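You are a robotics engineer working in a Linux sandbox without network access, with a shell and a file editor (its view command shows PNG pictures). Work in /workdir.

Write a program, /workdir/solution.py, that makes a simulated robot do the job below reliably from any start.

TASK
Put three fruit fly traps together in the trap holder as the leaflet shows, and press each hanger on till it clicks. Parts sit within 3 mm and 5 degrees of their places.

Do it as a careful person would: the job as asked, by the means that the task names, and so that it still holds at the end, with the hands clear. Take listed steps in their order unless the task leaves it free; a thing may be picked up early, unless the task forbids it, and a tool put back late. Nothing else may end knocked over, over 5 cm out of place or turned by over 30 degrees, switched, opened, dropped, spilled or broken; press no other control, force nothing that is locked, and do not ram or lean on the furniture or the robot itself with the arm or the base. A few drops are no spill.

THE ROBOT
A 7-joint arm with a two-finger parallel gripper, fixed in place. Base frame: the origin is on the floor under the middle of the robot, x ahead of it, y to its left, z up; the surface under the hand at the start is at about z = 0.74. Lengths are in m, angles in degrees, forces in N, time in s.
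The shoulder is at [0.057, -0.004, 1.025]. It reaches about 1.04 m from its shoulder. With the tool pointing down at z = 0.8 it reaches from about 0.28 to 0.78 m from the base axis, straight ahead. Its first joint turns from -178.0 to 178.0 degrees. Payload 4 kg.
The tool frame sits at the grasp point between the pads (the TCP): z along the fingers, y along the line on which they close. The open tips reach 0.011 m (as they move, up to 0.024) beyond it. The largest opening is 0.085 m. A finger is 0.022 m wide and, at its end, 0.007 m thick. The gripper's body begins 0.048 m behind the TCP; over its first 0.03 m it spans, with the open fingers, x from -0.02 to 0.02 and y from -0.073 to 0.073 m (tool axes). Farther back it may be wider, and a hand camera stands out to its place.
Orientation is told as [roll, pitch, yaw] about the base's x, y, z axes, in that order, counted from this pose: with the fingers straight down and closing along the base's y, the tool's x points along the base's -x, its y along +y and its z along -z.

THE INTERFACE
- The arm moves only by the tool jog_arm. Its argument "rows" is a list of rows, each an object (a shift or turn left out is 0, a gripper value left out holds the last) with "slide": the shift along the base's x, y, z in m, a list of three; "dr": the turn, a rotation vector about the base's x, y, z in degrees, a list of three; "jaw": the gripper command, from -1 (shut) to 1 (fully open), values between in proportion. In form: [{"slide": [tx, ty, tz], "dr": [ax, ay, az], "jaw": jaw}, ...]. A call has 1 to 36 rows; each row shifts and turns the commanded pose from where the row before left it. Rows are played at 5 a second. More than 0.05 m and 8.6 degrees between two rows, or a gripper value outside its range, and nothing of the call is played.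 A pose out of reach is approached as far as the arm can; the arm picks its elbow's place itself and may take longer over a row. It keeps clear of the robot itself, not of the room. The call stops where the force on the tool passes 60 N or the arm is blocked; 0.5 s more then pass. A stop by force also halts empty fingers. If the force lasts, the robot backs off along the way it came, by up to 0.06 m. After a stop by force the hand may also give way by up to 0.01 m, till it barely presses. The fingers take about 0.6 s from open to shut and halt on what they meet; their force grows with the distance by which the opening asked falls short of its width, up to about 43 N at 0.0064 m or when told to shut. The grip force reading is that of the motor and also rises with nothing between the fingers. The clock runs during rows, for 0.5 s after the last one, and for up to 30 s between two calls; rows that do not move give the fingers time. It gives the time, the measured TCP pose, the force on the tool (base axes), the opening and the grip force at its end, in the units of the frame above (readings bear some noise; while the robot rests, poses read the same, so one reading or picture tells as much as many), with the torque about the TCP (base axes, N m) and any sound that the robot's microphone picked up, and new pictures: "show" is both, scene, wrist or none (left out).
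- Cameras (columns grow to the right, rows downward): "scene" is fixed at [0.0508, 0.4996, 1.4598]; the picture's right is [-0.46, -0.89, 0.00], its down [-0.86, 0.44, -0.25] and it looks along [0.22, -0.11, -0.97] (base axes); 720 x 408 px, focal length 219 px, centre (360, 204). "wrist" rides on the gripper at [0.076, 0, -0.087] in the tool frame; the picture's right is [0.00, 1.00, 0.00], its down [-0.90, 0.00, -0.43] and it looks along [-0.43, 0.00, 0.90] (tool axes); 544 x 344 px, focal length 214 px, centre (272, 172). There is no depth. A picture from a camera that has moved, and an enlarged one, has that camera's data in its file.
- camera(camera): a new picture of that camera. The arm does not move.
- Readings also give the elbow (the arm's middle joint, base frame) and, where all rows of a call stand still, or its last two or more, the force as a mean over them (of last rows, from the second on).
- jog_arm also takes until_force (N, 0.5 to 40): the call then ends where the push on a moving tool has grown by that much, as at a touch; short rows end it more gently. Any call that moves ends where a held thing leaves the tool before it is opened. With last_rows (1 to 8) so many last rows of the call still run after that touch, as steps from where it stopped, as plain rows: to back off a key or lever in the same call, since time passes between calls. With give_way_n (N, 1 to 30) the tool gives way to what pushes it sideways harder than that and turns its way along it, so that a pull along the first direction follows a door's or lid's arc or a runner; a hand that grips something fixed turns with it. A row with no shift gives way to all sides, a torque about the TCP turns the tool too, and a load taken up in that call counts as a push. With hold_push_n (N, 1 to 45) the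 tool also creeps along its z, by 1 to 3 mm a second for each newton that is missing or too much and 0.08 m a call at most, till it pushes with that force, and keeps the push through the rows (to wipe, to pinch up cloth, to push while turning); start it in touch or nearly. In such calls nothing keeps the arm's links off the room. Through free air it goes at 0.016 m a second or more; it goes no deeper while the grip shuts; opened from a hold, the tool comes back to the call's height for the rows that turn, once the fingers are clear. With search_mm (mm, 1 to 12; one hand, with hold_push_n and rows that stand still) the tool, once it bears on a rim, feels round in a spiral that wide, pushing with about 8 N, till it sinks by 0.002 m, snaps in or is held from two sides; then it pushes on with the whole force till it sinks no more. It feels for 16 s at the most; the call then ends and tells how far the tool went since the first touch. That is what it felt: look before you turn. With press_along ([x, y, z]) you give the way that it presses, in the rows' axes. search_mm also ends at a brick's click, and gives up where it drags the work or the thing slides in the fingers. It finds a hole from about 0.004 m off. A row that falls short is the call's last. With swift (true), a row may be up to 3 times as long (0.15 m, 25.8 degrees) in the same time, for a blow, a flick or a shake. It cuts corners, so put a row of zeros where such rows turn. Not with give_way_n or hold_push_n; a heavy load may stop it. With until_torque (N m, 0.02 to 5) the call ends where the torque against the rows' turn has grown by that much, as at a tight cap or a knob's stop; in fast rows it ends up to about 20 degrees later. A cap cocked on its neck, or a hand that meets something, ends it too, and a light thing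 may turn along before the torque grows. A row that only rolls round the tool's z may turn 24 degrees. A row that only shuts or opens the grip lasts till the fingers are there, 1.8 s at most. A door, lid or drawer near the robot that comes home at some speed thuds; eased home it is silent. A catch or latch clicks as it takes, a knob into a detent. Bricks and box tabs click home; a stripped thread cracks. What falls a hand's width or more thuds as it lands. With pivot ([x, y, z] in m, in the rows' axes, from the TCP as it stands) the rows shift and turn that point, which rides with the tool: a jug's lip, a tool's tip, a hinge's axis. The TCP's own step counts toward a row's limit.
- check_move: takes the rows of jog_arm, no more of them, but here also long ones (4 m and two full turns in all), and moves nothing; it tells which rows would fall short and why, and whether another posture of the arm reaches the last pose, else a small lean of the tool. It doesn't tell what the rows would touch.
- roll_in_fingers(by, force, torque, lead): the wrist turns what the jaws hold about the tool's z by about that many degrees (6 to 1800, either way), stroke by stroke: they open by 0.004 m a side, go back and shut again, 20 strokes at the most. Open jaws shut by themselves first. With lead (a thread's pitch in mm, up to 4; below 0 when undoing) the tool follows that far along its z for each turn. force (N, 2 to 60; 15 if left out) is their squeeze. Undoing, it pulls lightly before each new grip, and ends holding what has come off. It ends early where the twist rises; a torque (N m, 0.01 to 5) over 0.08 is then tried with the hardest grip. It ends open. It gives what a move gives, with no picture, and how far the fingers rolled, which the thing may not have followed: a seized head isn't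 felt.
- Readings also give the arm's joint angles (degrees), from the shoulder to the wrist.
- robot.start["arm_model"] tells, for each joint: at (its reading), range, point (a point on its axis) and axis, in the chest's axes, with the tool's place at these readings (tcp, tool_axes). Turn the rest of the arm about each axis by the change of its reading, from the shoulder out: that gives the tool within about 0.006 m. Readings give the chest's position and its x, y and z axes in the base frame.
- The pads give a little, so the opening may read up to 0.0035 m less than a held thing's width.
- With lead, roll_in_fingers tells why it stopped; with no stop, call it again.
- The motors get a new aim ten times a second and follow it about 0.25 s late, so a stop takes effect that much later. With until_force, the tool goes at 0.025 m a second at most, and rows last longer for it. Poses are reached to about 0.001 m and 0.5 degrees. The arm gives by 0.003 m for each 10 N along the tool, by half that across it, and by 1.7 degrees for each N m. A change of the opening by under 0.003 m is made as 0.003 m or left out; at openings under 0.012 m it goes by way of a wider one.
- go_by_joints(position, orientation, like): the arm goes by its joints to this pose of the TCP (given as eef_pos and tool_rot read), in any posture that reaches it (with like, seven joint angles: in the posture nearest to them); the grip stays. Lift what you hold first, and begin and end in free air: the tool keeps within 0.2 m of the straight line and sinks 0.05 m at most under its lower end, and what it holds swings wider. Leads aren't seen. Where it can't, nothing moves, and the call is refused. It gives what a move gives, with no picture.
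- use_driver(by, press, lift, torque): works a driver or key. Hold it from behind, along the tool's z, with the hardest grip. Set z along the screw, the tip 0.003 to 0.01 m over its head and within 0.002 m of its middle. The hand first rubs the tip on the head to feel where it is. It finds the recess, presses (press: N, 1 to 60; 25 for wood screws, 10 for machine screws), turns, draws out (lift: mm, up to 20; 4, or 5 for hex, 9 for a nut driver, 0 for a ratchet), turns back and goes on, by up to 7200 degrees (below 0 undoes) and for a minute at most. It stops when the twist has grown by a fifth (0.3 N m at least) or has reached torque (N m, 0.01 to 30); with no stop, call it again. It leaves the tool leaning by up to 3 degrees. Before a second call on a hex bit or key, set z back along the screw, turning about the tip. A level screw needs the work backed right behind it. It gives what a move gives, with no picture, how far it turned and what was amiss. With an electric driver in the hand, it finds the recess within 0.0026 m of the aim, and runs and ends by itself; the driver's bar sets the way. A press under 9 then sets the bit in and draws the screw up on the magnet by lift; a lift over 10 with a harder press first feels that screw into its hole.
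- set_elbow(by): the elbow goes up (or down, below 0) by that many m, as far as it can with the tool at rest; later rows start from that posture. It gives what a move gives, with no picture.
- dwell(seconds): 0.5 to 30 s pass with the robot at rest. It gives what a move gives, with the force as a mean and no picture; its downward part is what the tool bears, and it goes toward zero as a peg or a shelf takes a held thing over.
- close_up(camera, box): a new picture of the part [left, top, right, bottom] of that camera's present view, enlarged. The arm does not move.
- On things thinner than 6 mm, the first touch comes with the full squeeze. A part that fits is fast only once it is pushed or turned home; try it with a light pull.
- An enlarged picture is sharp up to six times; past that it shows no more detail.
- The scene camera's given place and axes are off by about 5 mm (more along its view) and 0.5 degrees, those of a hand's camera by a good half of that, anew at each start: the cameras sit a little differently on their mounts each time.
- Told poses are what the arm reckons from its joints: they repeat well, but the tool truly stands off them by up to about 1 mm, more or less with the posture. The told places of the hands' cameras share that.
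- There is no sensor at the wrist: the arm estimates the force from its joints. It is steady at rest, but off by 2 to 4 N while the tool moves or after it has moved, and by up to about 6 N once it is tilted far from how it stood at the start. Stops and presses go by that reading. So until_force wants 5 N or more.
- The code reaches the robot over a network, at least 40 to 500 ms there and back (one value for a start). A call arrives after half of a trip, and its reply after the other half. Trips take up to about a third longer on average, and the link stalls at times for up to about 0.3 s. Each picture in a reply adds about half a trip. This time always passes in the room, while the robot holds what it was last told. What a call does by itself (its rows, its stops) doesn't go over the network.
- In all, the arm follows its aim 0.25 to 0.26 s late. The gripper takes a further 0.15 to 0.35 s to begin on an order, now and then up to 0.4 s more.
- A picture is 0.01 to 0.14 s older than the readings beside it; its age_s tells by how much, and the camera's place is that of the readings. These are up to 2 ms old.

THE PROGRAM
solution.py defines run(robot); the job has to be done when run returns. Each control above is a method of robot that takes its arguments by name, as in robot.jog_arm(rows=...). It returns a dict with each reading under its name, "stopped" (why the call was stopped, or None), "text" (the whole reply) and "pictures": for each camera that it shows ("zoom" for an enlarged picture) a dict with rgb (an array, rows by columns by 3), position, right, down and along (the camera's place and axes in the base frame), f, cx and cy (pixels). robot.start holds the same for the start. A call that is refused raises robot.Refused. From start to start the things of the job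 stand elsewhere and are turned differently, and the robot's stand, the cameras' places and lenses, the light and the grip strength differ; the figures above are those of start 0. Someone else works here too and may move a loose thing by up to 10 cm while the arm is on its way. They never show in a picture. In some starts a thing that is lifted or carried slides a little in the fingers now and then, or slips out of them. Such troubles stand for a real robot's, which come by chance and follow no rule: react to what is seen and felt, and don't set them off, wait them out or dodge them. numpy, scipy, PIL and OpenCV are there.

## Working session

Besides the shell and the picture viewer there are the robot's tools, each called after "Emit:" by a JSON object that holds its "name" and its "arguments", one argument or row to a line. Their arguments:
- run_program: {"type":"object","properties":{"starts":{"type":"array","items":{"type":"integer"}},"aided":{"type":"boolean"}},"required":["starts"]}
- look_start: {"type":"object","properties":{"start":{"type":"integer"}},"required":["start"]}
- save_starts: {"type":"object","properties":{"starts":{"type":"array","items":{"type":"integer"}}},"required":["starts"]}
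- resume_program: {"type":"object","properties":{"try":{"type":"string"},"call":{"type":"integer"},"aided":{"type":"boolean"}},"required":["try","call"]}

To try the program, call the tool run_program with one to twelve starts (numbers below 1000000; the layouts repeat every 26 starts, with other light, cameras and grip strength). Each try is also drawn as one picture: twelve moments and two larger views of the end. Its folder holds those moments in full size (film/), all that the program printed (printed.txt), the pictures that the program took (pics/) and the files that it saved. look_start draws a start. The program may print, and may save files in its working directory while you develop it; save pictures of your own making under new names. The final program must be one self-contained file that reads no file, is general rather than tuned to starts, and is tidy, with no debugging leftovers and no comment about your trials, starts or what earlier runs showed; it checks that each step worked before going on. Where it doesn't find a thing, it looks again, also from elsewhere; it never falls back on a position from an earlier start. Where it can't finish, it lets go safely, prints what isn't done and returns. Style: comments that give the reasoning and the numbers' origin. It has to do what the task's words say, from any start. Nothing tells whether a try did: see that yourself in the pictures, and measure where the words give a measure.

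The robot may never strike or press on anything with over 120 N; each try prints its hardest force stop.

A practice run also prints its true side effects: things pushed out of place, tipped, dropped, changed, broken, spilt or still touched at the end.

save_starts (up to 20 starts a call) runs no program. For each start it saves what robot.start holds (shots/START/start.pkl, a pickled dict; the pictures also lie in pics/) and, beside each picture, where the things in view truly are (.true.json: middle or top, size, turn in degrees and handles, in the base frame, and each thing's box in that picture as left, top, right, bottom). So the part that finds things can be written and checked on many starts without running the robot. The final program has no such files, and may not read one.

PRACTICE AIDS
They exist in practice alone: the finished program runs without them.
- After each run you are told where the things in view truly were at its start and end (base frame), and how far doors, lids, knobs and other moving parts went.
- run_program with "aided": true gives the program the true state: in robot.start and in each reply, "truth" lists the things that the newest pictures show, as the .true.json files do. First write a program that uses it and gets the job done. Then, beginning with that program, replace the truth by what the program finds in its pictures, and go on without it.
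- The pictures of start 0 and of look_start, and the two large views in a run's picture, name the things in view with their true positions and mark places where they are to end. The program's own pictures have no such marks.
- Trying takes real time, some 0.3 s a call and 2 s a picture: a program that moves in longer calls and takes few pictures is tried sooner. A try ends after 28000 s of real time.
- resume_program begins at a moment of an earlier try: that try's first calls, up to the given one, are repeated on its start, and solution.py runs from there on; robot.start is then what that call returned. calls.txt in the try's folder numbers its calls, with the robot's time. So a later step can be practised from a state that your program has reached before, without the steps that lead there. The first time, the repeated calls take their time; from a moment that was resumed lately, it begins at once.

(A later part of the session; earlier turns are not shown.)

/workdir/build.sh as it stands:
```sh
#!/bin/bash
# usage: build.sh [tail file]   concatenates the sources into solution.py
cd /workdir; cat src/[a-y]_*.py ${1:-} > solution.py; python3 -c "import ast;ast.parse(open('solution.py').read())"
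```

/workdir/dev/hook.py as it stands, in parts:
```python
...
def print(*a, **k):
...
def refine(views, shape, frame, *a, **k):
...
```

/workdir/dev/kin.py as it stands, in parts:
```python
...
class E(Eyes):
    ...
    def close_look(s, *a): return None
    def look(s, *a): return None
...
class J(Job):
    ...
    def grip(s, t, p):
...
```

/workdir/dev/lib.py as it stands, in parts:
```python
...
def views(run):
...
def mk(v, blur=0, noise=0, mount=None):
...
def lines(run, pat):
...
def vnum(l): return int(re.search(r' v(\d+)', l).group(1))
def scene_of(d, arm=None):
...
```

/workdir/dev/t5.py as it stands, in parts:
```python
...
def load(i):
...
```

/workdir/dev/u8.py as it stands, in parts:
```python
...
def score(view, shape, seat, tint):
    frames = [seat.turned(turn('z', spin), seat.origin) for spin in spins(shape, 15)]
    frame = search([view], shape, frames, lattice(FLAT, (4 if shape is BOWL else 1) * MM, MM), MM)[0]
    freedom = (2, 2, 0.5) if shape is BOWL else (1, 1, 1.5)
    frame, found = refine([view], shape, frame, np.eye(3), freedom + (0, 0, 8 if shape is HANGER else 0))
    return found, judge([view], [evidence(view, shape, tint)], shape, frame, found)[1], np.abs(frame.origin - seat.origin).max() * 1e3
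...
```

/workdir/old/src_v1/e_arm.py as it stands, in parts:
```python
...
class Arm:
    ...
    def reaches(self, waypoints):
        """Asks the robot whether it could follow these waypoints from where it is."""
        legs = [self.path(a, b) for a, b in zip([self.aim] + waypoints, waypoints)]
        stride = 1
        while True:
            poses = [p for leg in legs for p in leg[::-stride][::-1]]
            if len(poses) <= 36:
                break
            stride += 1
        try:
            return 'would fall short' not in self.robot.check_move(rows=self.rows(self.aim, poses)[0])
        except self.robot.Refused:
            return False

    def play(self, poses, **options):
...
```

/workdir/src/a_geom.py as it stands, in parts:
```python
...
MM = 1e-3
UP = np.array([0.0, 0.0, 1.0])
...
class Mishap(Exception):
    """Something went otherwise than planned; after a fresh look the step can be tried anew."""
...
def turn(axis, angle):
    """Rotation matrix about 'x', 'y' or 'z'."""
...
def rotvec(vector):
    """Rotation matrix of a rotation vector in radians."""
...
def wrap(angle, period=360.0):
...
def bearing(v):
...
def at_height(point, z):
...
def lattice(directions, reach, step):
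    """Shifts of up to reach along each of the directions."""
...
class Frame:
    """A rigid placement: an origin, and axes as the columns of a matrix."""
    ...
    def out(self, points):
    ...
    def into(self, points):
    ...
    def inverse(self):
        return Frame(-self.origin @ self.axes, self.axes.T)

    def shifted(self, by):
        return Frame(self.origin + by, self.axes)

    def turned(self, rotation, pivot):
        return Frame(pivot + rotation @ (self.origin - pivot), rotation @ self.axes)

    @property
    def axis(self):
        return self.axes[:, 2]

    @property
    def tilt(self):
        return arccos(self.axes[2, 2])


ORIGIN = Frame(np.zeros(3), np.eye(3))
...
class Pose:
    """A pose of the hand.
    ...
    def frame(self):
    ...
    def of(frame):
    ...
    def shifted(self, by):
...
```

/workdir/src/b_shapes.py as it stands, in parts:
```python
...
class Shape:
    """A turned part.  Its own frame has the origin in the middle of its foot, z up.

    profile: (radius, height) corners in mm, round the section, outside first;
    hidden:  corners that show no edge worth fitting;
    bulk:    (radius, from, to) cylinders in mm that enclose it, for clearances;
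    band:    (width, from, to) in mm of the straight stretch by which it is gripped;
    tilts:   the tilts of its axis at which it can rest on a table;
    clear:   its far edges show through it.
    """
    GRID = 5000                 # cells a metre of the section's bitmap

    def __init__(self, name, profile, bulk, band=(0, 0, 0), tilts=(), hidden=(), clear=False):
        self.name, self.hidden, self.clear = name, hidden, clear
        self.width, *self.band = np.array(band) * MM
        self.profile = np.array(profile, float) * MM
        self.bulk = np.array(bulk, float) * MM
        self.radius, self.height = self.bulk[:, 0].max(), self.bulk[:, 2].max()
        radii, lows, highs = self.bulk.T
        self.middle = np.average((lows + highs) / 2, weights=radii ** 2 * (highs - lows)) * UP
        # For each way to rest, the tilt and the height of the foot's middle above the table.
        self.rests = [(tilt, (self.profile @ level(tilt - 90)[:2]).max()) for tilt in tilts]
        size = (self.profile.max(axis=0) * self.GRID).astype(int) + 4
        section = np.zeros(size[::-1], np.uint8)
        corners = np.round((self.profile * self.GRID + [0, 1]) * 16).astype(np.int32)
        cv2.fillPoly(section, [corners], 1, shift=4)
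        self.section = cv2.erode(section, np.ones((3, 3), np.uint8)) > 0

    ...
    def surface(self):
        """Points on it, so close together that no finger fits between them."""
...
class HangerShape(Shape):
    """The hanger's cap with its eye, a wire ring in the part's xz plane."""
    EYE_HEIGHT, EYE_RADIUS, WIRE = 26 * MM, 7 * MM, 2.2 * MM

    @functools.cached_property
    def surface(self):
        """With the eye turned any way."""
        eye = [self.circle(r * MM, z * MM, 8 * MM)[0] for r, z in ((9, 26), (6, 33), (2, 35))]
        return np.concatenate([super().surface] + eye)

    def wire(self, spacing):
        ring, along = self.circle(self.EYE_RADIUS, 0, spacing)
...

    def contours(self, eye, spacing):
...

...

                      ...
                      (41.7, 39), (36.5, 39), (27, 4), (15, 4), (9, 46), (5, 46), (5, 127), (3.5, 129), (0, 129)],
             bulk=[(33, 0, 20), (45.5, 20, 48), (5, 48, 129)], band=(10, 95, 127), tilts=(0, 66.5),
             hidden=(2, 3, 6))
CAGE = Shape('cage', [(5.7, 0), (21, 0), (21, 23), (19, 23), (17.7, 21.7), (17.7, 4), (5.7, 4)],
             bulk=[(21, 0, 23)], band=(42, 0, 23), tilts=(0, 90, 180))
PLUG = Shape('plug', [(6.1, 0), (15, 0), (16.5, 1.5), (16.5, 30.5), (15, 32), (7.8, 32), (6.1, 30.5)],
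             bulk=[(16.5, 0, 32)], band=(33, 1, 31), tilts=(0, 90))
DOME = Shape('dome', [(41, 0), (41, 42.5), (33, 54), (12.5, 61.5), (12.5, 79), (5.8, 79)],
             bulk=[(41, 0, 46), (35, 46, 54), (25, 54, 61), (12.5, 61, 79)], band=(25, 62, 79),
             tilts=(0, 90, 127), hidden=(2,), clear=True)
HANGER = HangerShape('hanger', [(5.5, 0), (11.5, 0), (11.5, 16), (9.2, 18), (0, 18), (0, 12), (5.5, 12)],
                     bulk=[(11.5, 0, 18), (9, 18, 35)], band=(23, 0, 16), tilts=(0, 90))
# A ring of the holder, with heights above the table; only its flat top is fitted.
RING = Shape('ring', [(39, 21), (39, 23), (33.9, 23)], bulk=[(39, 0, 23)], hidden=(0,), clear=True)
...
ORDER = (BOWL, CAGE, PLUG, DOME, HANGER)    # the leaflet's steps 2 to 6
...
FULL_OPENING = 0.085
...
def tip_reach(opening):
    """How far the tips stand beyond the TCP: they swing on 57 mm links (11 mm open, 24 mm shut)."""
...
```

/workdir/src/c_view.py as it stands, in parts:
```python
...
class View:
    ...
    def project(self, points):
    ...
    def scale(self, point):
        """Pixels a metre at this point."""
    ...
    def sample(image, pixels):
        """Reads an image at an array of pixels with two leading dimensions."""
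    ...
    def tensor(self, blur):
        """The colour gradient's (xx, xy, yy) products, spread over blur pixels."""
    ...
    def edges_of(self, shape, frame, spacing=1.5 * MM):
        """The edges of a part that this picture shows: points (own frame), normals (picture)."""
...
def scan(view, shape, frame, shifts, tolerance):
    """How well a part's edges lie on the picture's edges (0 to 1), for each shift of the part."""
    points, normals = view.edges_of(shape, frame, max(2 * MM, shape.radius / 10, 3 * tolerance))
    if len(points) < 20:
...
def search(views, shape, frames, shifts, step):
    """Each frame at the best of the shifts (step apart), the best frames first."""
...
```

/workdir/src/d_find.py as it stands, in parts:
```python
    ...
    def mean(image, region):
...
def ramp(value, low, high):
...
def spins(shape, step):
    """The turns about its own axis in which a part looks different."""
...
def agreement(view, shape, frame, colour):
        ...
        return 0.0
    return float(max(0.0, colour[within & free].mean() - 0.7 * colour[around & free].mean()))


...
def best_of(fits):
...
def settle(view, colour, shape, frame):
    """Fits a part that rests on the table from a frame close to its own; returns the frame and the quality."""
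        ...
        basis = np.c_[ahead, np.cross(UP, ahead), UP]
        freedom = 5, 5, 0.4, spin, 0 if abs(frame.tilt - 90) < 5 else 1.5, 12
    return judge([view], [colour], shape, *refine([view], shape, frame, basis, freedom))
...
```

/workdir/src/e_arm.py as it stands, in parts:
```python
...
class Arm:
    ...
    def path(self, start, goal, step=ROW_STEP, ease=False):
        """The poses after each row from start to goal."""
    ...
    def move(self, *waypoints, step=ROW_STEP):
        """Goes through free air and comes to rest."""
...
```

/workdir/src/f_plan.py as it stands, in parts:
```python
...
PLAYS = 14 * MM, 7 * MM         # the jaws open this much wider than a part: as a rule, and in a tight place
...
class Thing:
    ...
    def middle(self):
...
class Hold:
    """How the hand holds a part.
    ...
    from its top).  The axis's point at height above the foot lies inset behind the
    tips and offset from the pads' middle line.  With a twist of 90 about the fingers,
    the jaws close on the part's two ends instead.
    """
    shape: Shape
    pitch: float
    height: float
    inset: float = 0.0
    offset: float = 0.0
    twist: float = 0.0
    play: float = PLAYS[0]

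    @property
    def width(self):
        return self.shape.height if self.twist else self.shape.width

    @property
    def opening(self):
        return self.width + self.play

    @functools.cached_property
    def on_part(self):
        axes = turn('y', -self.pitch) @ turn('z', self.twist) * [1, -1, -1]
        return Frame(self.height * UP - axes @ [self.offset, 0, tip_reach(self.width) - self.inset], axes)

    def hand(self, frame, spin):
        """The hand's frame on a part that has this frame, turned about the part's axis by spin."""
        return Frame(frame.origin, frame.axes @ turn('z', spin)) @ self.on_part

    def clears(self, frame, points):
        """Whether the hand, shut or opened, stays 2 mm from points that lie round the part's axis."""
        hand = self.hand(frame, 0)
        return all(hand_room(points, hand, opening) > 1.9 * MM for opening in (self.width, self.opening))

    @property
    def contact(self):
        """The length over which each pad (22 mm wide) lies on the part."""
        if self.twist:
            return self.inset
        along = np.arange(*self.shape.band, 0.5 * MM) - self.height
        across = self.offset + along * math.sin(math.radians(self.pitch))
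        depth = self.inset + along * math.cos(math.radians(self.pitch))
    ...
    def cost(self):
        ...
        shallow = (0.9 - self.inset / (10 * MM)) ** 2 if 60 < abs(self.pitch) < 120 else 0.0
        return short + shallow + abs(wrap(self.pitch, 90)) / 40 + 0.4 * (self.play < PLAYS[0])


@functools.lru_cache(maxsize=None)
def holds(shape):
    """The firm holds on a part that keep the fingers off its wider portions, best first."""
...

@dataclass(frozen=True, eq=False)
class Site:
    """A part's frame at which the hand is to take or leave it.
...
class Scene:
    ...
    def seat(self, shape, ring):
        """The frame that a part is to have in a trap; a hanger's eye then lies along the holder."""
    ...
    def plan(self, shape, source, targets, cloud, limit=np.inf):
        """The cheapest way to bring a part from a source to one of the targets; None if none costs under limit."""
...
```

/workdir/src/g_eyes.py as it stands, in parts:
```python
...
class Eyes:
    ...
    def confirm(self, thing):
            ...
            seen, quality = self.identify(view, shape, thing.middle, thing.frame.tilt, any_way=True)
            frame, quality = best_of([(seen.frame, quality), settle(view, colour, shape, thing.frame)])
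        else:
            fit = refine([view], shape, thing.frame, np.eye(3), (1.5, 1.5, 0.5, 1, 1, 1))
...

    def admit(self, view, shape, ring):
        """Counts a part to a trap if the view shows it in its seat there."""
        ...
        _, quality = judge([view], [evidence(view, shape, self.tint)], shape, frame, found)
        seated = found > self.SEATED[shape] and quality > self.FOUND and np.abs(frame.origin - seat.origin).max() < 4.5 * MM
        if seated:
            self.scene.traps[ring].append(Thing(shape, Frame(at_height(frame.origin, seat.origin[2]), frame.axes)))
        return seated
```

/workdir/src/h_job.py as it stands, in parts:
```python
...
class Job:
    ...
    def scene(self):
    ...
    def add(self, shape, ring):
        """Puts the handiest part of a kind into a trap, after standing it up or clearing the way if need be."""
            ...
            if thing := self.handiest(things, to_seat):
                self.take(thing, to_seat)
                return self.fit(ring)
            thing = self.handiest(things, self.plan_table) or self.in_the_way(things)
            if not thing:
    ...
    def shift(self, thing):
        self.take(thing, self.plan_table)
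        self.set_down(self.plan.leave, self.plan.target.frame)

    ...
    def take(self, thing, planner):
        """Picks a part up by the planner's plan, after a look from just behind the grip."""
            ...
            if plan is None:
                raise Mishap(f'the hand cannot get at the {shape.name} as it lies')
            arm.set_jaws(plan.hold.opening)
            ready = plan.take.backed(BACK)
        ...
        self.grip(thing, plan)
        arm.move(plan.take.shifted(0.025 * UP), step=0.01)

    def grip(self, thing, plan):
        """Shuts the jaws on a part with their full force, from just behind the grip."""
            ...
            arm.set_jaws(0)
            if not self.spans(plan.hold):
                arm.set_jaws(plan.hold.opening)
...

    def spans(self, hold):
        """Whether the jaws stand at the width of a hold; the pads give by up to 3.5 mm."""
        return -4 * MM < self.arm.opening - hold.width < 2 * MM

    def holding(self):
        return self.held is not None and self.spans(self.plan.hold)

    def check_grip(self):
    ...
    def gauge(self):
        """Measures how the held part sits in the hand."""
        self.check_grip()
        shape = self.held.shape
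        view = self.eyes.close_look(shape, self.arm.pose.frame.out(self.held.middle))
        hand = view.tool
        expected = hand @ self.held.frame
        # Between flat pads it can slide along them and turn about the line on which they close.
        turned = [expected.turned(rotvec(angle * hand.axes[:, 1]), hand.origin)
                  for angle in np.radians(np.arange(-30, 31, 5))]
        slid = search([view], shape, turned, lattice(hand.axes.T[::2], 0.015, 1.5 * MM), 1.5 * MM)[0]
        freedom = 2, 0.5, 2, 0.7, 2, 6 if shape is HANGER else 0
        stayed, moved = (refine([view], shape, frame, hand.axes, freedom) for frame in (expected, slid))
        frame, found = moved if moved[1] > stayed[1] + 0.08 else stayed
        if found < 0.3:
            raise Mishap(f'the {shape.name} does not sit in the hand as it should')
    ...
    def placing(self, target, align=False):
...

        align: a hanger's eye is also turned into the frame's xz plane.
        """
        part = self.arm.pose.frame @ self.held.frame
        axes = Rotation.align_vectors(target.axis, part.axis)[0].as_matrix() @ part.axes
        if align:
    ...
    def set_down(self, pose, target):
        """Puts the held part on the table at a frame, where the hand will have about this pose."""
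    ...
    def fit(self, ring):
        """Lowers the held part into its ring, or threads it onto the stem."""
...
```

```bash
cd /workdir && cat > dev/u13.py <<'E'
from lib import *
import copy
class EyeOnly(HangerShape):
    def contours(self, eye, spacing): return super().contours(eye, spacing)[-1:]
EYE = copy.copy(HANGER); EYE.__class__ = EyeOnly
def scan2(view, shape, frame, shifts, tolerance, spacing):
    points, normals = view.edges_of(shape, frame, spacing)
    if len(points) < 20: return np.zeros(len(shifts))
    pixels = view.project(frame.out(points)[None] + shifts[:, None])
    xx, xy, yy = np.moveaxis(view.sample(view.tensor(tolerance * view.scale(frame.origin)), pixels), 2, 0)
    nx, ny = normals.T
    across = np.maximum(xx * nx * nx + 2 * xy * nx * ny + yy * ny * ny, 0)
    excess = np.maximum(np.sqrt(across) - np.sqrt(np.maximum(xx + yy - across, 0)), 0)
    return (excess / (excess + 0.06)).mean(axis=1)
def est(v, f):
    sp = np.arange(-40, 41, 2); shifts = lattice(f.axes.T, .8 * MM, .4 * MM)
    fr = [Frame(f.origin, f.axes @ turn('z', s)) for s in sp]
    sc = np.array([scan2(v, EYE, g, shifts, .2 * MM, .7 * MM) for g in fr]); i = sc.max(1).argmax()
    g = fr[i].shifted(shifts[sc[i].argmax()])
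    h, found = refine([v], EYE, g, g.axes, (.5, .5, .5, 0, 0, 4), (.6, .5, .4))
    return g, h, found, sc.max(1), sp
rng = np.random.default_rng(0); out = []
for s in (2, 3, 4, 8, 11, 12, 27, 31, 32, 36, 52, 60):
    run = f'024_start{s}'; V, d = views(run)
    for l in lines(run, r'admit hanger|gauge hanger.*/[0-3] yaw'):
        n = vnum(l); v = mk(V[n]); m = re.search(r'yaw (\S+)/(\S+)', l); old, yaw = float(m[1]), float(m[2])
        T = [t for t in V[n][3] if 'hanger' in t['name'] and t['yaw'] == yaw and t['tilt'] < 4]
        t = min(T, key=lambda t: np.linalg.norm(v.project(np.array(t['centre'])) - v.size / 2))
        e = np.array(re.search(r'err\[([^]]*)\]', l)[1].split(), float) * MM
        f = Frame(np.array(t['centre']) + e - [0, 0, .0175], turn('z', yaw + rng.uniform(-20, 20)))
        g, h, found, sc, sp = est(v, f)
        rel = wrap(yaw - bearing(v.tool.axes[:, 0]), 180)
        r = (s, n, 'admit' in l, rel, Pose.of(v.tool).lean, wrap(old - yaw, 180), wrap(bearing(g.axes[:, 0]) - yaw, 180), wrap(bearing(h.axes[:, 0]) - yaw, 180), found, sc.max())
        out.append(r)
        if max(abs(r[6]), abs(r[7])) > 3.5: print('%d v%d admit%d rel%.0f lean%.0f old%.1f scan%.1f refined%.1f found%.2f sc%.2f' % r)
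o = np.array(out, float)
for name, k in (('admit', o[:, 2] == 1), ('gauge', o[:, 2] == 0)): print(name, k.sum(), 'rms', np.sqrt((o[k, 5:8] ** 2).mean(0)), 'median', np.median(abs(o[k, 5:8]), 0), 'max', abs(o[k, 5:8]).max(0))
E
cd dev && OMP_NUM_THREADS=1 timeout 560 python3 u13.py
```

```text
2 v94 admit0 rel1 lean-40 old-2.9 scan-4.3 refined-2.8 found0.96 sc0.85
3 v64 admit0 rel-46 lean-40 old1.6 scan-7.9 refined-7.9 found0.67 sc0.83
4 v99 admit0 rel-57 lean-50 old1.7 scan-9.4 refined-9.4 found0.69 sc0.86
4 v103 admit1 rel0 lean-0 old1.8 scan-4.1 refined-3.6 found1.00 sc0.77
8 v71 admit1 rel-11 lean-2 old3.7 scan3.4 refined3.7 found0.76 sc0.61
32 v76 admit0 rel-29 lean-50 old1.9 scan-5.6 refined-4.5 found0.67 sc0.80
36 v59 admit0 rel-38 lean-50 old40.9 scan-5.3 refined-4.5 found0.80 sc0.78
60 v85 admit0 rel12 lean-40 old-2.5 scan-19.5 refined-20.4 found0.93 sc0.85
60 v97 admit0 rel12 lean50 old-7.2 scan-5.6 refined-2.5 found0.85 sc0.65
60 v105 admit0 rel41 lean-40 old-0.6 scan3.0 refined4.8 found0.59 sc0.85
admit 47 rms [2.64 1.55 1.62] median [1.5  1.01 1.06] max [12.7   4.11  3.69]
gauge 83 rms [7.92 3.04 3.01] median [1.4  0.97 0.79] max [40.9  19.51 20.45]
```

```bash
cd /workdir && grep -vE 'route|gauge|fit |admit|identify' runs/024_start3/log.txt | cut -c1-200 | head -70; python3 - <<'E'
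import sys; sys.path.insert(0,'dev')
from lib import *
V,d=views('024_start3'); sc=scene_of(d['scene'])
for t in sc.loose: print(t.shape.name, sc.holder.into(t.middle)*100, t.frame.tilt, wrap(bearing(t.frame.axis)-bearing(sc.holder.axes[:,0])))
print(sc.holder.into(sc.leaflet.origin)*100, sc.holder.origin)
E
```

```text
[98]   confirm bowl True moved[ 0.1 -0.2  1. ] err[-1.3  0.   1.6] tilt 0.0/0
[98] #33 grip bowl at[-36.6 -18.5   3. ] tilt0 c0.29 p10 tw0 pl14 h104.5 i0 take(sw-45 l10 r0) leave(sw-34 l10) to[-12.5   0.    1.2] tilt0
[128]   confirm bowl True moved[-0.5 -1.   0.5] err[-2.3 -0.4  1.1] tilt 0.0/0
[128] #47 grip bowl at[-25.   5.   3.] tilt0 c0.51 p20 tw0 pl14 h104.5 i0 take(sw3 l20 r0) leave(sw7 l20) to[0.  0.  1.2] tilt0
[160]   confirm bowl True moved[-0.1 -1.1  0.3] err[-1.8  0.2  0.8] tilt 0.0/0
[160] #61 grip bowl at[-38.8   5.7   2.9] tilt0 c1.13 p30 tw0 pl14 h104.5 i0 take(sw-5 l30 r0) leave(sw3 l30) to[12.5 -0.   1.2] tilt0
[203]   confirm cage True moved[ 0.1 -0.7  0.2] err[-0.4  0.6  0.7] tilt 0.0/0
[203] #76 grip cage at[ 10.6 -23.5   1.2] tilt0 c0.55 p0 tw0 pl14 h10.5 i0 take(sw1 l0 r0) leave(sw-4 l0) to[-12.5   0.    6.3] tilt0
[237]   confirm cage True moved[ 0.9 -1.4  0.2] err[-1.2  0.3  0.7] tilt 0.0/0
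[237] #91 grip cage at[ -5.4 -23.5   1.2] tilt0 c0.46 p0 tw0 pl14 h10.5 i0 take(sw-5 l0 r0) leave(sw-8 l0) to[0.1 0.  6.3] tilt0
[271]   confirm cage True moved[-0.8  0.4  0.3] err[-0.6  0.8  0.8] tilt 0.0/0
[271] #106 grip cage at[  0.1 -10.    1.2] tilt0 c0.50 p0 tw0 pl14 h10.5 i0 take(sw-40 l0 r0) leave(sw-27 l0) to[12.4  0.   6.3] tilt0
[312]   confirm plug True moved[-0.7  0.  -0.1] err[-1.5  0.4 -0.1] tilt 0.0/0
[312] #122 grip plug at[-13.1 -18.9   1.6] tilt0 c0.54 p0 tw0 pl14 h16.5 i0 take(sw-27 l0 r0) leave(sw-19 l0) to[-12.5   0.    6.7] tilt0
[345]   confirm plug True moved[ 0.6 -0.4 -0. ] err[-1.2 -0.2 -0.1] tilt 0.0/0
[345] #137 grip plug at[-25.2 -23.7   1.6] tilt0 c0.37 p0 tw0 pl14 h16.5 i0 take(sw-11 l0 r0) leave(sw-8 l0) to[0.1 0.  6.7] tilt0
[378]   confirm plug True moved[ 0.2 -0.8 -0.1] err[-1.   0.6 -0.1] tilt 0.0/0
[378] #152 grip plug at[-14.5 -11.5   1.6] tilt0 c0.37 p0 tw0 pl14 h16.5 i0 take(sw-10 l0 r0) leave(sw-12 l0) to[12.4  0.   6.7] tilt0
[418]   confirm dome True moved[-0.3  0.2  0.1] err[-1.   1.   0.6] tilt 0.0/0
[418] #168 grip dome at[32.2  2.6  2.9] tilt0 c0.53 p10 tw0 pl14 h62.5 i0 take(sw-11 l10 r0) leave(sw-4 l10) to[-12.5   0.    5.1] tilt0
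[456]   confirm dome True moved[-0.5  0.4  0.2] err[-0.7  1.   0.8] tilt 0.0/0
[456] #183 grip dome at[ 35.6 -17.6   2.9] tilt0 c0.28 p0 tw0 pl14 h62.5 i0 take(sw-1 l0 r0) leave(sw7 l0) to[0.1 0.  5.1] tilt0
[492]   confirm dome True moved[-0.8 -4.5  0.2] err[-0.4  0.2  0.6] tilt 0.0/0
[492] #198 grip dome at[ 17.6 -11.6   2.9] tilt0 c0.28 p0 tw0 pl14 h62.5 i0 take(sw9 l0 r0) leave(sw3 l0) to[12.4  0.   5.1] tilt0
[558]   confirm hanger True moved[ 0.6 -0.3 -0. ] err[-1.1  0.7  0.5] tilt 90.0/90 yaw -120.3/-30.0
[558] #214 grip hanger at[ 7.  -9.2  1.1] tilt90 c1.00 p90 tw90 pl14 h17.5 i5 take(sw12 l15 r-0) leave(sw-46 l-15) to[  6.9 -14.9   1.1] tilt90
[621]   confirm hanger True moved[ 4.2 -1.6 -0.1] err[-0.5  0.3 -0.6] tilt 90.0/90 yaw 0.7/1.0
[621] #228 grip hanger at[  8.4 -15.8   1.1] tilt90 c1.54 p-40 tw0 pl14 h6.5 i2 take(sw45 l50 r0) leave(sw41 l-40) to[ -4.  -22.    0.4] tilt0
[648]   confirm hanger True moved[-6.4  3.9 -0. ] err[-1.7  0.1  0.5] tilt 0.0/0 yaw 53.4/58.0
[648] #240 grip hanger at[ -4.7 -22.2   1.5] tilt0 c1.00 p10 tw0 pl14 h3.5 i0 take(sw-10 l10 r0) leave(sw71 l10) to[-12.5   0.   13. ] tilt0
[680]   #260 n2 stop=None at[-12.6   0.3  15.8] F[-1.6 -4.3 17.1] o22.8 snap
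[683]   pressed: clicked True sank 4.0 F0.8
[723]   confirm hanger True moved[-0.5  0.3 -0.1] err[-1.6  0.8  0.3] tilt 90.0/90 yaw -96.9/167.0
[723] #266 grip hanger at[19.8  2.8  1.1] tilt90 c1.11 p-90 tw0 pl14 h4.5 i5 take(sw-48 l0 r0) leave(sw-26 l0) to[31.1 -2.9  1.1] tilt90
[783]   confirm hanger True moved[ 6.3  0.1 -0.2] err[-1.2  0.9 -0.7] tilt 90.0/90 yaw 89.8/90.0
[789]   confirm hanger True moved[0.3 0.2 0. ] err[-0.9  1.1 -0.7] tilt 90.0/90 yaw 89.9/90.0
[789] #282 grip hanger at[30.4 -3.5  1.1] tilt90 c1.56 p-40 tw0 pl14 h6.5 i2 take(sw-27 l50 r0) leave(sw-57 l-40) to[ 24.  -16.    0.4] tilt0
[821]   confirm hanger True moved[ 1.4 -0.8 -0.1] err[-0.2  1.2  0.4] tilt 0.0/0 yaw 162.3/-19.0
[821] #296 grip hanger at[ 24.2 -16.    1.5] tilt0 c0.55 p0 tw0 pl14 h2.5 i0 take(sw-46 l0 r0) leave(sw-98 l0) to[ 0.1  0.  13. ] tilt0
[852]   #315 n2 stop=None at[ 0.1  0.2 15.7] F[-3.2 -1.9 15.3] o22.8 snap
[855]   pressed: clicked True sank 4.0 F0.1
[859] PRINT Leaving a step undone, since the hand cannot get at a hanger.
[859] #319 free_hand holding False o36.8
[897] PRINT Trap 3 is not done: it lacks its hanger.
[897] end real 2397 cpu 299
hanger [5.05 6.88 1.14] 89.90533289119045 -141.22792359163054
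[ 8.  15.5  0. ] [0.45 0.52 0.74]
```

```bash
cd /workdir && grep -hE 'tilt [0-9.]+/(9[3-9]|1[0-7][0-9]|[1-8][0-9])\b' runs/0{16,17,18,19,20,23,24}*/log.txt | grep -v gauge | cut -c1-150 | head -40; python3 - <<'E'
import pickle,glob,collections
c=collections.Counter()
for f in glob.glob('/workdir/runs/0[12][0-9]_*/V.pkl'):
    try: d=pickle.load(open(f,'rb'))
    except Exception as e: continue
    seen=set()
    for v in d['views'] if isinstance(d,dict) and 'views' in d else []:
        for t in (v[3] or []) if len(v)>3 else []:
            if isinstance(t,dict) and 'trap' in t.get('name','') +'trap' and t.get('tilt',0)>3 and t['foot_top_z'][0]<.742:
                seen.add((t['name'],t['tilt']))
    c.update(seen)
print(sorted(c.items()))
E
```

```text
[150]   v25 identify bowl q0.73 at[-47.2 -15.7] err[ 0.1  0.  -0.3] tilt 66.4/66
[198]   v29 identify bowl q0.76 at[-47.2 -15.7] err[-0.7 -0.3  0.1] tilt 66.4/66
[235]   v31 identify bowl q0.61 at[-41.4 -16.7] err[-3.4 -4.6  1.1] tilt 66.8/67
[315]   v40 identify bowl q0.76 at[-41.3 -16.9] err[-0.1 -0.   0.5] tilt 66.7/67
[202]   v22 identify bowl q0.76 at[-26.9 -24.6] err[ 0.6  0.4 -0.2] tilt 66.5/66
[294]   v30 identify bowl q0.64 at[-26.9 -24.7] err[0.1 3.8 0.3] tilt 67.0/66
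[298]   v31 identify bowl q0.66 at[-26.8 -24.6] err[1.7 3.8 0.2] tilt 66.4/66
[350]   v38 identify bowl q0.77 at[-25.  -22.5] err[ 0.5 -1.  -0.1] tilt 66.6/66
[360]   v39 identify bowl q0.68 at[-25.  -22.6] err[-0.2 -0.9 -0.4] tilt 67.6/66
[833]   v88 identify hanger q0.42 at[  1.6 -18.4] err[-11.8  19.    1.5] tilt 89.9/113 yaw -152.8/23.0
[836]   v89 identify hanger q0.55 at[  3.1 -18.8] err[-1.8  2.8  1.5] tilt 90.0/113 yaw 41.7/23.0
[846]   v91 identify hanger q0.51 at[  3.9 -18.8] err[ 3.8 -2.8  1.5] tilt 90.0/113 yaw -135.7/23.0
[876]   v94-97 LOCATE hanger place[338.3 231.4 757.5] q0.72 at[  3.4 -18.9   1.1] okTrue err[-0.2  0.1  0.3] tilt 114.1/113 yaw 22.8/23.0 cpu68
[913]   v98 confirm hanger found 0.83 moved[ 0.9 -1.  -0.3] err[ 0.7 -0.9  0. ] tilt 114.1/113 yaw 22.6/23.0
[913]   confirm hanger True moved[ 0.9 -1.  -0.3] err[ 0.7 -0.9  0. ] tilt 114.1/113 yaw 22.6/23.0
[(('mango', 7), 6), (('trap bowl', 66), 3), (('trap bowl', 67), 2), (('trap hanger', 90), 31), (('trap hanger', 113), 1)]grep: runs/017*/log.txt: No such file or directory
grep: runs/018*/log.txt: No such file or directory
grep: runs/019*/log.txt: No such file or directory
grep: runs/020*/log.txt: No such file or directory
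grep: runs/023*/log.txt: No such file or directory
```

```bash
cd /workdir && mkdir -p old/v3 && cp src/*.py dev/hook.py old/v3/ && python3 - <<'E'
import re
def sub(path, old, new, count=1):
    s = open(path).read()
    assert s.count(old) >= 1, (path, old)
    assert count != 1 or s.count(old) == 1, (path, old, s.count(old))
    open(path, 'w').write(s.replace(old, new))
B, C, D, F, G, H = (f'src/{n}.py' for n in ('b_shapes', 'c_view', 'd_find', 'f_plan', 'g_eyes', 'h_job'))
sub(B, """    band:    (width, from, to) in mm of the straight stretch by which it is gripped;
""", """    bands:   (width, from, to) in mm of the straight stretches by which it can be gripped, the best first;
""")
sub(B, "def __init__(self, name, profile, bulk, band=(0, 0, 0), tilts=(), hidden=(), clear=False):", "def __init__(self, name, profile, bulk, bands=(), tilts=(), hidden=(), clear=False):")
sub(B, """        self.width, *self.band = np.array(band) * MM
        self.profile = np.array(profile, float) * MM
        self.bulk = np.array(bulk, float) * MM
""", """        self.profile, self.bulk, self.bands = (np.array(table, float) * MM for table in (profile, bulk, bands))
""")
sub(B, """    EYE_HEIGHT, EYE_RADIUS, WIRE = 26 * MM, 7 * MM, 2.2 * MM

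""", """    EYE_HEIGHT, EYE_RADIUS, WIRE = 26 * MM, 7 * MM, 2.2 * MM

    def __init__(self, *arguments, middle, **options):
        super().__init__(*arguments, **options)
        self.middle = middle * MM * UP      # given in mm, since the eye fills little of its bulk

""")
sub(B, "band=(10, 95, 127)", "bands=[(10, 95, 127)]")
sub(B, "band=(42, 0, 23)", "bands=[(42, 0, 23)]")
sub(B, "band=(33, 1, 31)", "bands=[(33, 1, 31)]")
sub(B, """             bulk=[(41, 0, 46), (35, 46, 54), (25, 54, 61), (12.5, 61, 79)], band=(25, 62, 79),
             tilts=(0, 90, 127), hidden=(2,), clear=True)""", """             bulk=[(41, 0, 46), (35, 46, 54), (25, 54, 61), (12.5, 61, 79)], bands=[(25, 62, 79), (82, 8, 34)],
             tilts=(0, 90, 127), hidden=(2,), clear=True)""")
sub(B, """                     bulk=[(11.5, 0, 18), (9, 18, 35)], band=(23, 0, 16), tilts=(0, 90))
""", """                     bulk=[(11.5, 0, 18), (9, 18, 35)], bands=[(23, 0, 16)], tilts=(0, 90, 113), middle=10.5)
# The eye alone, in the hanger's frame; the cap's top only serves to hide its foot.
EYE = HangerShape('eye', [(0, 15.5), (11.5, 15.5), (9.2, 18), (0, 18)], bulk=[(9, 18, 35)], hidden=(1, 2), middle=26)
""")
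sub(C, "max(2 * MM, shape.radius / 10, 3 * tolerance)", "max(shape.radius / 10, 3 * tolerance)")
sub('src/a_geom.py', """    @property
    def axis(self):""", """    def spun(self, angle):
        \"\"\"Turned about its own z.\"\"\"
        return Frame(self.origin, self.axes @ turn('z', angle))

    @property
    def axis(self):""")
sub(D, """    return float(max(0.0, colour[within & free].mean() - 0.7 * colour[around & free].mean()))
""", """    share = max(0.0, colour[within & free].mean() - 0.7 * colour[around & free].mean())
    if shape is HANGER:     # its cap looks alike from both ends, so the top of its small eye counts extra
        wire = shape.wire(2 * MM)[0]
        top = view.project(frame.out(wire[wire[:, 2] > shape.height - 5 * MM]))
        share *= 0.5 + 0.5 * ramp(view.sample(colour, top[None]).mean(), 0.1, 0.5)
    return float(share)
""")
sub(D, "0 if abs(frame.tilt - 90) < 5 else 1.5, 12", "0 if abs(frame.tilt - 90) < 5 else 2, 12")

# holds
sub(F, """    tips and offset from the pads' middle line.  With a twist of 90 about the fingers,
    the jaws close on the part's two ends instead.
    \"\"\"
    shape: Shape
    pitch: float
    height: float
    inset: float = 0.0
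    offset: float = 0.0
    twist: float = 0.0
    play: float = PLAYS[0]

    @property
    def width(self):
        return self.shape.height if self.twist else self.shape.width

    @property
    def opening(self):
        return self.width + self.play

    @functools.cached_property
    def on_part(self):
        axes = turn('y', -self.pitch) @ turn('z', self.twist) * [1, -1, -1]
        return Frame(self.height * UP - axes @ [self.offset, 0, tip_reach(self.width) - self.inset], axes)

    def hand(self, frame, spin):
        \"\"\"The hand's frame on a part that has this frame, turned about the part's axis by spin.\"\"\"
        return Frame(frame.origin, frame.axes @ turn('z', spin)) @ self.on_part
""", """    tips and offset from the pads' middle line.  With a twist of 90 about the fingers,
    the jaws close on the part's two ends instead; with another twist they catch it
    askew by its rims, which will do to get it out of a tight place.
    \"\"\"
    shape: Shape
    band: int
    pitch: float
    height: float
    inset: float = 0.0
    offset: float = 0.0
    twist: float = 0.0
    play: float = PLAYS[0]

    @property
    def askew(self):
        return self.twist % 90 != 0

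    @functools.cached_property
    def axes(self):
        return turn('y', -self.pitch) @ turn('z', self.twist) * [1, -1, -1]

    @functools.cached_property
    def width(self):
        if not self.askew:
            return self.shape.height if self.twist else self.shape.bands[self.band, 0]
        across, closing, _ = ((self.shape.surface - self.height * UP) @ self.axes).T
        return 2 * np.abs(closing[np.abs(across + self.offset) < 13 * MM]).max()

    @property
    def opening(self):
        return min(self.width + self.play, FULL_OPENING)

    def spanned_by(self, opening):
        \"\"\"Whether shut jaws are on the part.  The pads give by up to 3.5 mm, and a part askew may turn square.\"\"\"
        least = min(self.shape.height, self.shape.bands[0, 0]) if self.askew else self.width
        return least - 4 * MM < opening < self.width + 2 * MM

    @functools.cached_property
    def on_part(self):
        return Frame(self.height * UP - self.axes @ [self.offset, 0, tip_reach(self.width) - self.inset], self.axes)

    def hand(self, frame, spin):
        \"\"\"The hand's frame on a part that has this frame, turned about the part's axis by spin.\"\"\"
        return frame.spun(spin) @ self.on_part
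""")
sub(F, "np.arange(*self.shape.band, 0.5 * MM)", "np.arange(*self.shape.bands[self.band, 1:], 0.5 * MM)")
sub(F, """        return short + shallow + abs(wrap(self.pitch, 90)) / 40 + 0.4 * (self.play < PLAYS[0])
""", """        makeshift = self.band + self.askew * (0.5 + abs(wrap(self.twist, 90)) / 60)
        return short + shallow + makeshift + abs(wrap(self.pitch, 90)) / 40 + 0.4 * (self.play < PLAYS[0])
""")
s = open(F).read()
a, b = s.index('@functools.lru_cache(maxsize=None)\ndef holds'), s.index('@dataclass(frozen=True, eq=False)\nclass Site')
s = s[:a] + '''def square_holds(shape, band):
    """The holds across a band of a part that are firm and keep the hand off the rest of it."""
    width, low, high = shape.bands[band]
    heights = np.arange(max(low, high - 23 * MM) + 0.5 * MM, high - 2 * MM, (1 + 3 * band) * MM)
    hold = functools.partial(Hold, shape, band)
    every = [hold(0, height) for height in heights]
    for sign in (1, -1):
        # A hand that leans on an upright part has it near the pads' lower corner.
        every += [hold(sign * pitch, height, 0, -sign * 6 * MM) for pitch in (10, 20, 30) for height in heights]
        every += [hold(sign * pitch, height, 1.5 * MM) for pitch in (40, 50, 130, 140) for height in heights]
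        every += [hold(sign * pitch, height, inset * MM)
                  for pitch, inset in ((90, 9), (90, 5), (90, 2), (70, 4), (110, 4)) for height in heights[::2]]
    every += [replace(hold, play=PLAYS[1]) for hold in every if width + PLAYS[1] < FULL_OPENING]
    beyond = np.hypot(*shape.surface[:, :2].T) - width / 2
    rest = shape.surface[(beyond > MM) | (beyond < -8 * MM)]
    return [hold for hold in every if hold.contact > 6.7 * MM and hold.clears(ORIGIN, rest)]


def twisted_holds(shape):
    """The holds on a short part that lies on its side: by its ends, or askew."""
    ways = [(90, shape.height / 2), (68, shape.height / 2), (22, shape.middle[2]), (45, shape.middle[2])]
    return [Hold(shape, 0, 90, height, inset * MM, offset * MM, flip + sign * twist, play)
            for twist, height in ways for sign in (1, -1) for flip in ((0,) if twist == 90 else (0, 180))
            for inset, offset in ((9, 0), (5, 0), (4, 6), (4, -6)) for play in PLAYS]


@functools.lru_cache(maxsize=None)
def holds(shape):
    """All holds on a part, best first."""
    every = twisted_holds(shape) if shape.height + PLAYS[0] < FULL_OPENING else []
    for band in range(len(shape.bands)):
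        every += square_holds(shape, band)
    return sorted(every, key=lambda hold: hold.cost)


''' + s[b:]
open(F, 'w').write(s)

# eyes
sub(G, """            frame, quality = best_of([(seen.frame, quality), settle(view, colour, shape, thing.frame)])
""", """            frame, as_before = settle(view, colour, shape, thing.frame)
            # Some views leave it open which way a part lies; then what is known of it stands.
            frame, quality = (seen.frame, quality) if quality > as_before + 0.04 else (frame, as_before)
""")
sub(G, """    def admit(self, view, shape, ring):""", """    def measure_eye(self, frame):
        \"\"\"A hanger's frame, turned about its axis till its eye fits a much enlarged picture.\"\"\"
        view = self.look(frame.out(EYE.middle), 0.018)
        frames = [frame.spun(spin) for spin in range(-24, 25, 2)]
        best = search([view], EYE, frames, lattice(frame.axes.T, 1.25 * MM, 0.4 * MM), 0.4 * MM)[0]
        best, _ = refine([view], EYE, best, best.axes, (0.5, 0.5, 0.5, 0, 0, 4), (0.6, 0.5, 0.4))
        return Frame(frame.origin, best.axes)

    def admit(self, view, shape, ring):""")
sub(G, "frames = [seat.turned(turn('z', spin), seat.origin) for spin in spins(shape, 15)]", "frames = [seat.spun(spin) for spin in spins(shape, 15)]")
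sub(G, """        seated = found > self.SEATED[shape] and quality > self.FOUND and np.abs(frame.origin - seat.origin).max() < 4.5 * MM
        if seated:
            self.scene.traps[ring].append(Thing(shape, Frame(at_height(frame.origin, seat.origin[2]), frame.axes)))
        return seated""", """        if found < self.SEATED[shape] or quality < self.FOUND or np.abs(frame.origin - seat.origin).max() > 4.5 * MM:
            return False
        frame = self.measure_eye(frame) if shape is HANGER else frame
        self.scene.traps[ring].append(Thing(shape, Frame(at_height(frame.origin, seat.origin[2]), frame.axes)))
        return True""")

# job
sub(H, """                self.take(thing, to_seat)
                return self.fit(ring)
            thing =""", """                if self.take(thing, to_seat):
                    return self.fit(ring)
                continue
            thing =""")
sub(H, """        self.take(thing, self.plan_table)
        self.set_down(self.plan.leave, self.plan.target.frame)""", """        if self.take(thing, self.plan_table):
            self.set_down(self.plan.leave, self.plan.target.frame)""")
sub(H, """        \"\"\"Picks a part up by the planner's plan, after a look from just behind the grip.\"\"\"""", """        \"\"\"Picks a part up after a look from just behind the grip; false if that look leaves the planner no way.\"\"\"""")
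sub(H, """                raise Mishap(f'the hand cannot get at the {shape.name} as it lies')
""", """                return False
""")
sub(H, """        arm.move(plan.take.shifted(0.025 * UP), step=0.01)
""", """        arm.move(plan.take.shifted(0.025 * UP), step=0.01)
        return True
""")
sub(H, "if not self.spans(plan.hold):", "if not plan.hold.spanned_by(arm.opening):")
sub(H, """    def spans(self, hold):
        \"\"\"Whether the jaws stand at the width of a hold; the pads give by up to 3.5 mm.\"\"\"
        return -4 * MM < self.arm.opening - hold.width < 2 * MM

""", "")
sub(H, "self.spans(self.plan.hold)", "self.plan.hold.spanned_by(self.arm.opening)")
sub(H, """        self.check_grip()
        shape = self.held.shape
        view = self.eyes.close_look(shape, self.arm.pose.frame.out(self.held.middle))
        hand = view.tool
        expected = hand @ self.held.frame
        # Between flat pads it can slide along them and turn about the line on which they close.
        turned = [expected.turned(rotvec(angle * hand.axes[:, 1]), hand.origin)
                  for angle in np.radians(np.arange(-30, 31, 5))]
        slid = search([view], shape, turned, lattice(hand.axes.T[::2], 0.015, 1.5 * MM), 1.5 * MM)[0]
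""", """        self.check_grip()
        if self.plan.hold.askew:        # it is only laid down again, which needs no measure
            return
        shape = self.held.shape
        view = self.eyes.close_look(shape, self.arm.pose.frame.out(self.held.middle))
        hand = view.tool
        spun = [(hand @ self.held.frame).spun(spin) for spin in spins(shape, 15)]
        expected = search([view], shape, spun, np.zeros((1, 3)), 1.5 * MM)[0]
        # Between flat pads it can slide along them and turn about the line on which they close.
        turned = [frame.turned(rotvec(angle * hand.axes[:, 1]), hand.origin)
                  for frame in spun for angle in np.radians(np.arange(-30, 31, 5))]
        slid = search([view], shape, turned, lattice(hand.axes.T[::2], 0.015, 1.5 * MM), 1.5 * MM)[0]
""")
sub(H, """        align: a hanger's eye is also turned into the frame's xz plane.
        \"\"\"
        part = self.arm.pose.frame @ self.held.frame
""", """        align: a hanger's eye is also measured, and turned into the frame's xz plane.
        \"\"\"
        part = self.arm.pose.frame @ self.held.frame
        if align:
            part = self.eyes.measure_eye(part)
            self.held.frame = self.arm.pose.frame.inverse() @ part
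""")
E
grep -n 'shape.width\|\.band\b' src/*.py; ./build.sh && cat > dev/u14.py <<'E'
from lib import *
import collections, time
for s in ORDER:
    t0=time.time(); H=holds(s); c=collections.Counter((h.band,abs(h.pitch),abs(h.twist)) for h in H); print(s.name,len(H),f'{time.time()-t0:.1f}s',sorted(c.items()))
    print('   widths',sorted({(abs(wrap(h.twist,180)),round(h.width*1e3,1)) for h in H}))
E
cd dev && python3 u14.py; git -C /workdir status 2>/dev/null | head -1; cat ../old/v3/[a-y]_*.py > /tmp/oldsol.py; cd /tmp; python3 -c "
from oldsol import *
import collections
for s in ORDER:
    H=holds(s); print(s.name,len(H),sorted(collections.Counter((abs(h.pitch),abs(h.twist)) for h in H).items()))"
```

```text
src/f_plan.py:70:            return self.shape.height if self.twist else self.shape.bands[self.band, 0]
src/f_plan.py:101:        along = np.arange(*self.shape.bands[self.band, 1:], 0.5 * MM) - self.height
src/f_plan.py:111:        makeshift = self.band + self.askew * (0.5 + abs(wrap(self.twist, 90)) / 60)
bowl 626 0.8s [((0, 0, 0.0), 32), ((0, 10, 0.0), 64), ((0, 20, 0.0), 64), ((0, 30, 0.0), 64), ((0, 40, 0.0), 72), ((0, 50, 0.0), 72), ((0, 70, 0.0), 44), ((0, 90, 0.0), 132), ((0, 110, 0.0), 44), ((0, 130, 0.0), 38)]
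   widths [(0.0, np.float64(10.0))]
cage 832 0.4s [((0, 0, 0.0), 32), ((0, 10, 0.0), 64), ((0, 20, 0.0), 64), ((0, 30, 0.0), 64), ((0, 40, 0.0), 72), ((0, 50, 0.0), 72), ((0, 70, 0.0), 44), ((0, 90, 0.0), 132), ((0, 90, 22), 16), ((0, 90, 45), 16), ((0, 90, 68), 16), ((0, 90, 90), 16), ((0, 90, 112), 8), ((0, 90, 135), 8), ((0, 90, 158), 8), ((0, 90, 202), 8), ((0, 90, 225), 8), ((0, 90, 248), 8), ((0, 110, 0.0), 44), ((0, 130, 0.0), 68), ((0, 140, 0.0), 64)]
   widths [(0.0, np.float64(42.0)), (22.0, np.float64(47.6)), (45.0, np.float64(46.0)), (68.0, np.float64(35.2)), (68.0, np.float64(37.1)), (90.0, np.float64(23.0))]
plug 868 0.4s [((0, 0, 0.0), 32), ((0, 10, 0.0), 64), ((0, 20, 0.0), 64), ((0, 30, 0.0), 64), ((0, 40, 0.0), 72), ((0, 50, 0.0), 72), ((0, 70, 0.0), 44), ((0, 90, 0.0), 132), ((0, 90, 22), 16), ((0, 90, 45), 16), ((0, 90, 68), 16), ((0, 90, 90), 16), ((0, 90, 112), 8), ((0, 90, 135), 8), ((0, 90, 158), 8), ((0, 90, 202), 8), ((0, 90, 225), 8), ((0, 90, 248), 8), ((0, 110, 0.0), 44), ((0, 130, 0.0), 84), ((0, 140, 0.0), 84)]
   widths [(0.0, np.float64(33.0)), (22.0, np.float64(41.5)), (45.0, np.float64(43.8)), (68.0, np.float64(40.9)), (90.0, np.float64(32.0))]
dome 326 0.4s [((0, 0, 0.0), 20), ((0, 10, 0.0), 40), ((0, 20, 0.0), 40), ((0, 30, 0.0), 40), ((0, 40, 0.0), 30), ((0, 50, 0.0), 27), ((0, 70, 0.0), 14), ((0, 90, 0.0), 36), ((1, 0, 0.0), 1), ((1, 10, 0.0), 2), ((1, 20, 0.0), 2), ((1, 30, 0.0), 4), ((1, 40, 0.0), 10), ((1, 50, 0.0), 10), ((1, 70, 0.0), 6), ((1, 90, 0.0), 18), ((1, 110, 0.0), 6), ((1, 130, 0.0), 10), ((1, 140, 0.0), 10)]
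   widths [(0.0, np.float64(25.0)), (0.0, np.float64(82.0))]
hanger 542 0.2s [((0, 0, 0.0), 18), ((0, 10, 0.0), 36), ((0, 20, 0.0), 36), ((0, 30, 0.0), 36), ((0, 40, 0.0), 44), ((0, 50, 0.0), 44), ((0, 70, 0.0), 28), ((0, 90, 0.0), 84), ((0, 90, 22), 16), ((0, 90, 45), 16), ((0, 90, 68), 16), ((0, 90, 90), 16), ((0, 90, 112), 8), ((0, 90, 135), 8), ((0, 90, 158), 8), ((0, 90, 202), 8), ((0, 90, 225), 8), ((0, 90, 248), 8), ((0, 110, 0.0), 28), ((0, 130, 0.0), 40), ((0, 140, 0.0), 36)]
   widths [(0.0, np.float64(23.0)), (22.0, np.float64(29.2)), (45.0, np.float64(34.6)), (45.0, np.float64(40.3)), (68.0, np.float64(41.1)), (90.0, np.float64(35.0))]
bowl 582 [((0, 0.0), 32), ((10, 0.0), 64), ((20, 0.0), 64), ((30, 0.0), 64), ((40, 0.0), 72), ((50, 0.0), 72), ((70, 0.0), 44), ((90, 0.0), 132), ((130, 0.0), 38)]
cage 692 [((0, 0.0), 32), ((10, 0.0), 64), ((20, 0.0), 64), ((30, 0.0), 64), ((40, 0.0), 72), ((50, 0.0), 72), ((70, 0.0), 44), ((90, 0.0), 132), ((90, 90), 16), ((130, 0.0), 68), ((140, 0.0), 64)]
plug 728 [((0, 0.0), 32), ((10, 0.0), 64), ((20, 0.0), 64), ((30, 0.0), 64), ((40, 0.0), 72), ((50, 0.0), 72), ((70, 0.0), 44), ((90, 0.0), 132), ((90, 90), 16), ((130, 0.0), 84), ((140, 0.0), 84)]
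dome 247 [((0, 0.0), 20), ((10, 0.0), 40), ((20, 0.0), 40), ((30, 0.0), 40), ((40, 0.0), 30), ((50, 0.0), 27), ((70, 0.0), 14), ((90, 0.0), 36)]
hanger 418 [((0, 0.0), 18), ((10, 0.0), 36), ((20, 0.0), 36), ((30, 0.0), 36), ((40, 0.0), 44), ((50, 0.0), 44), ((70, 0.0), 28), ((90, 0.0), 84), ((90, 90), 16), ((130, 0.0), 40), ((140, 0.0), 36)]
```

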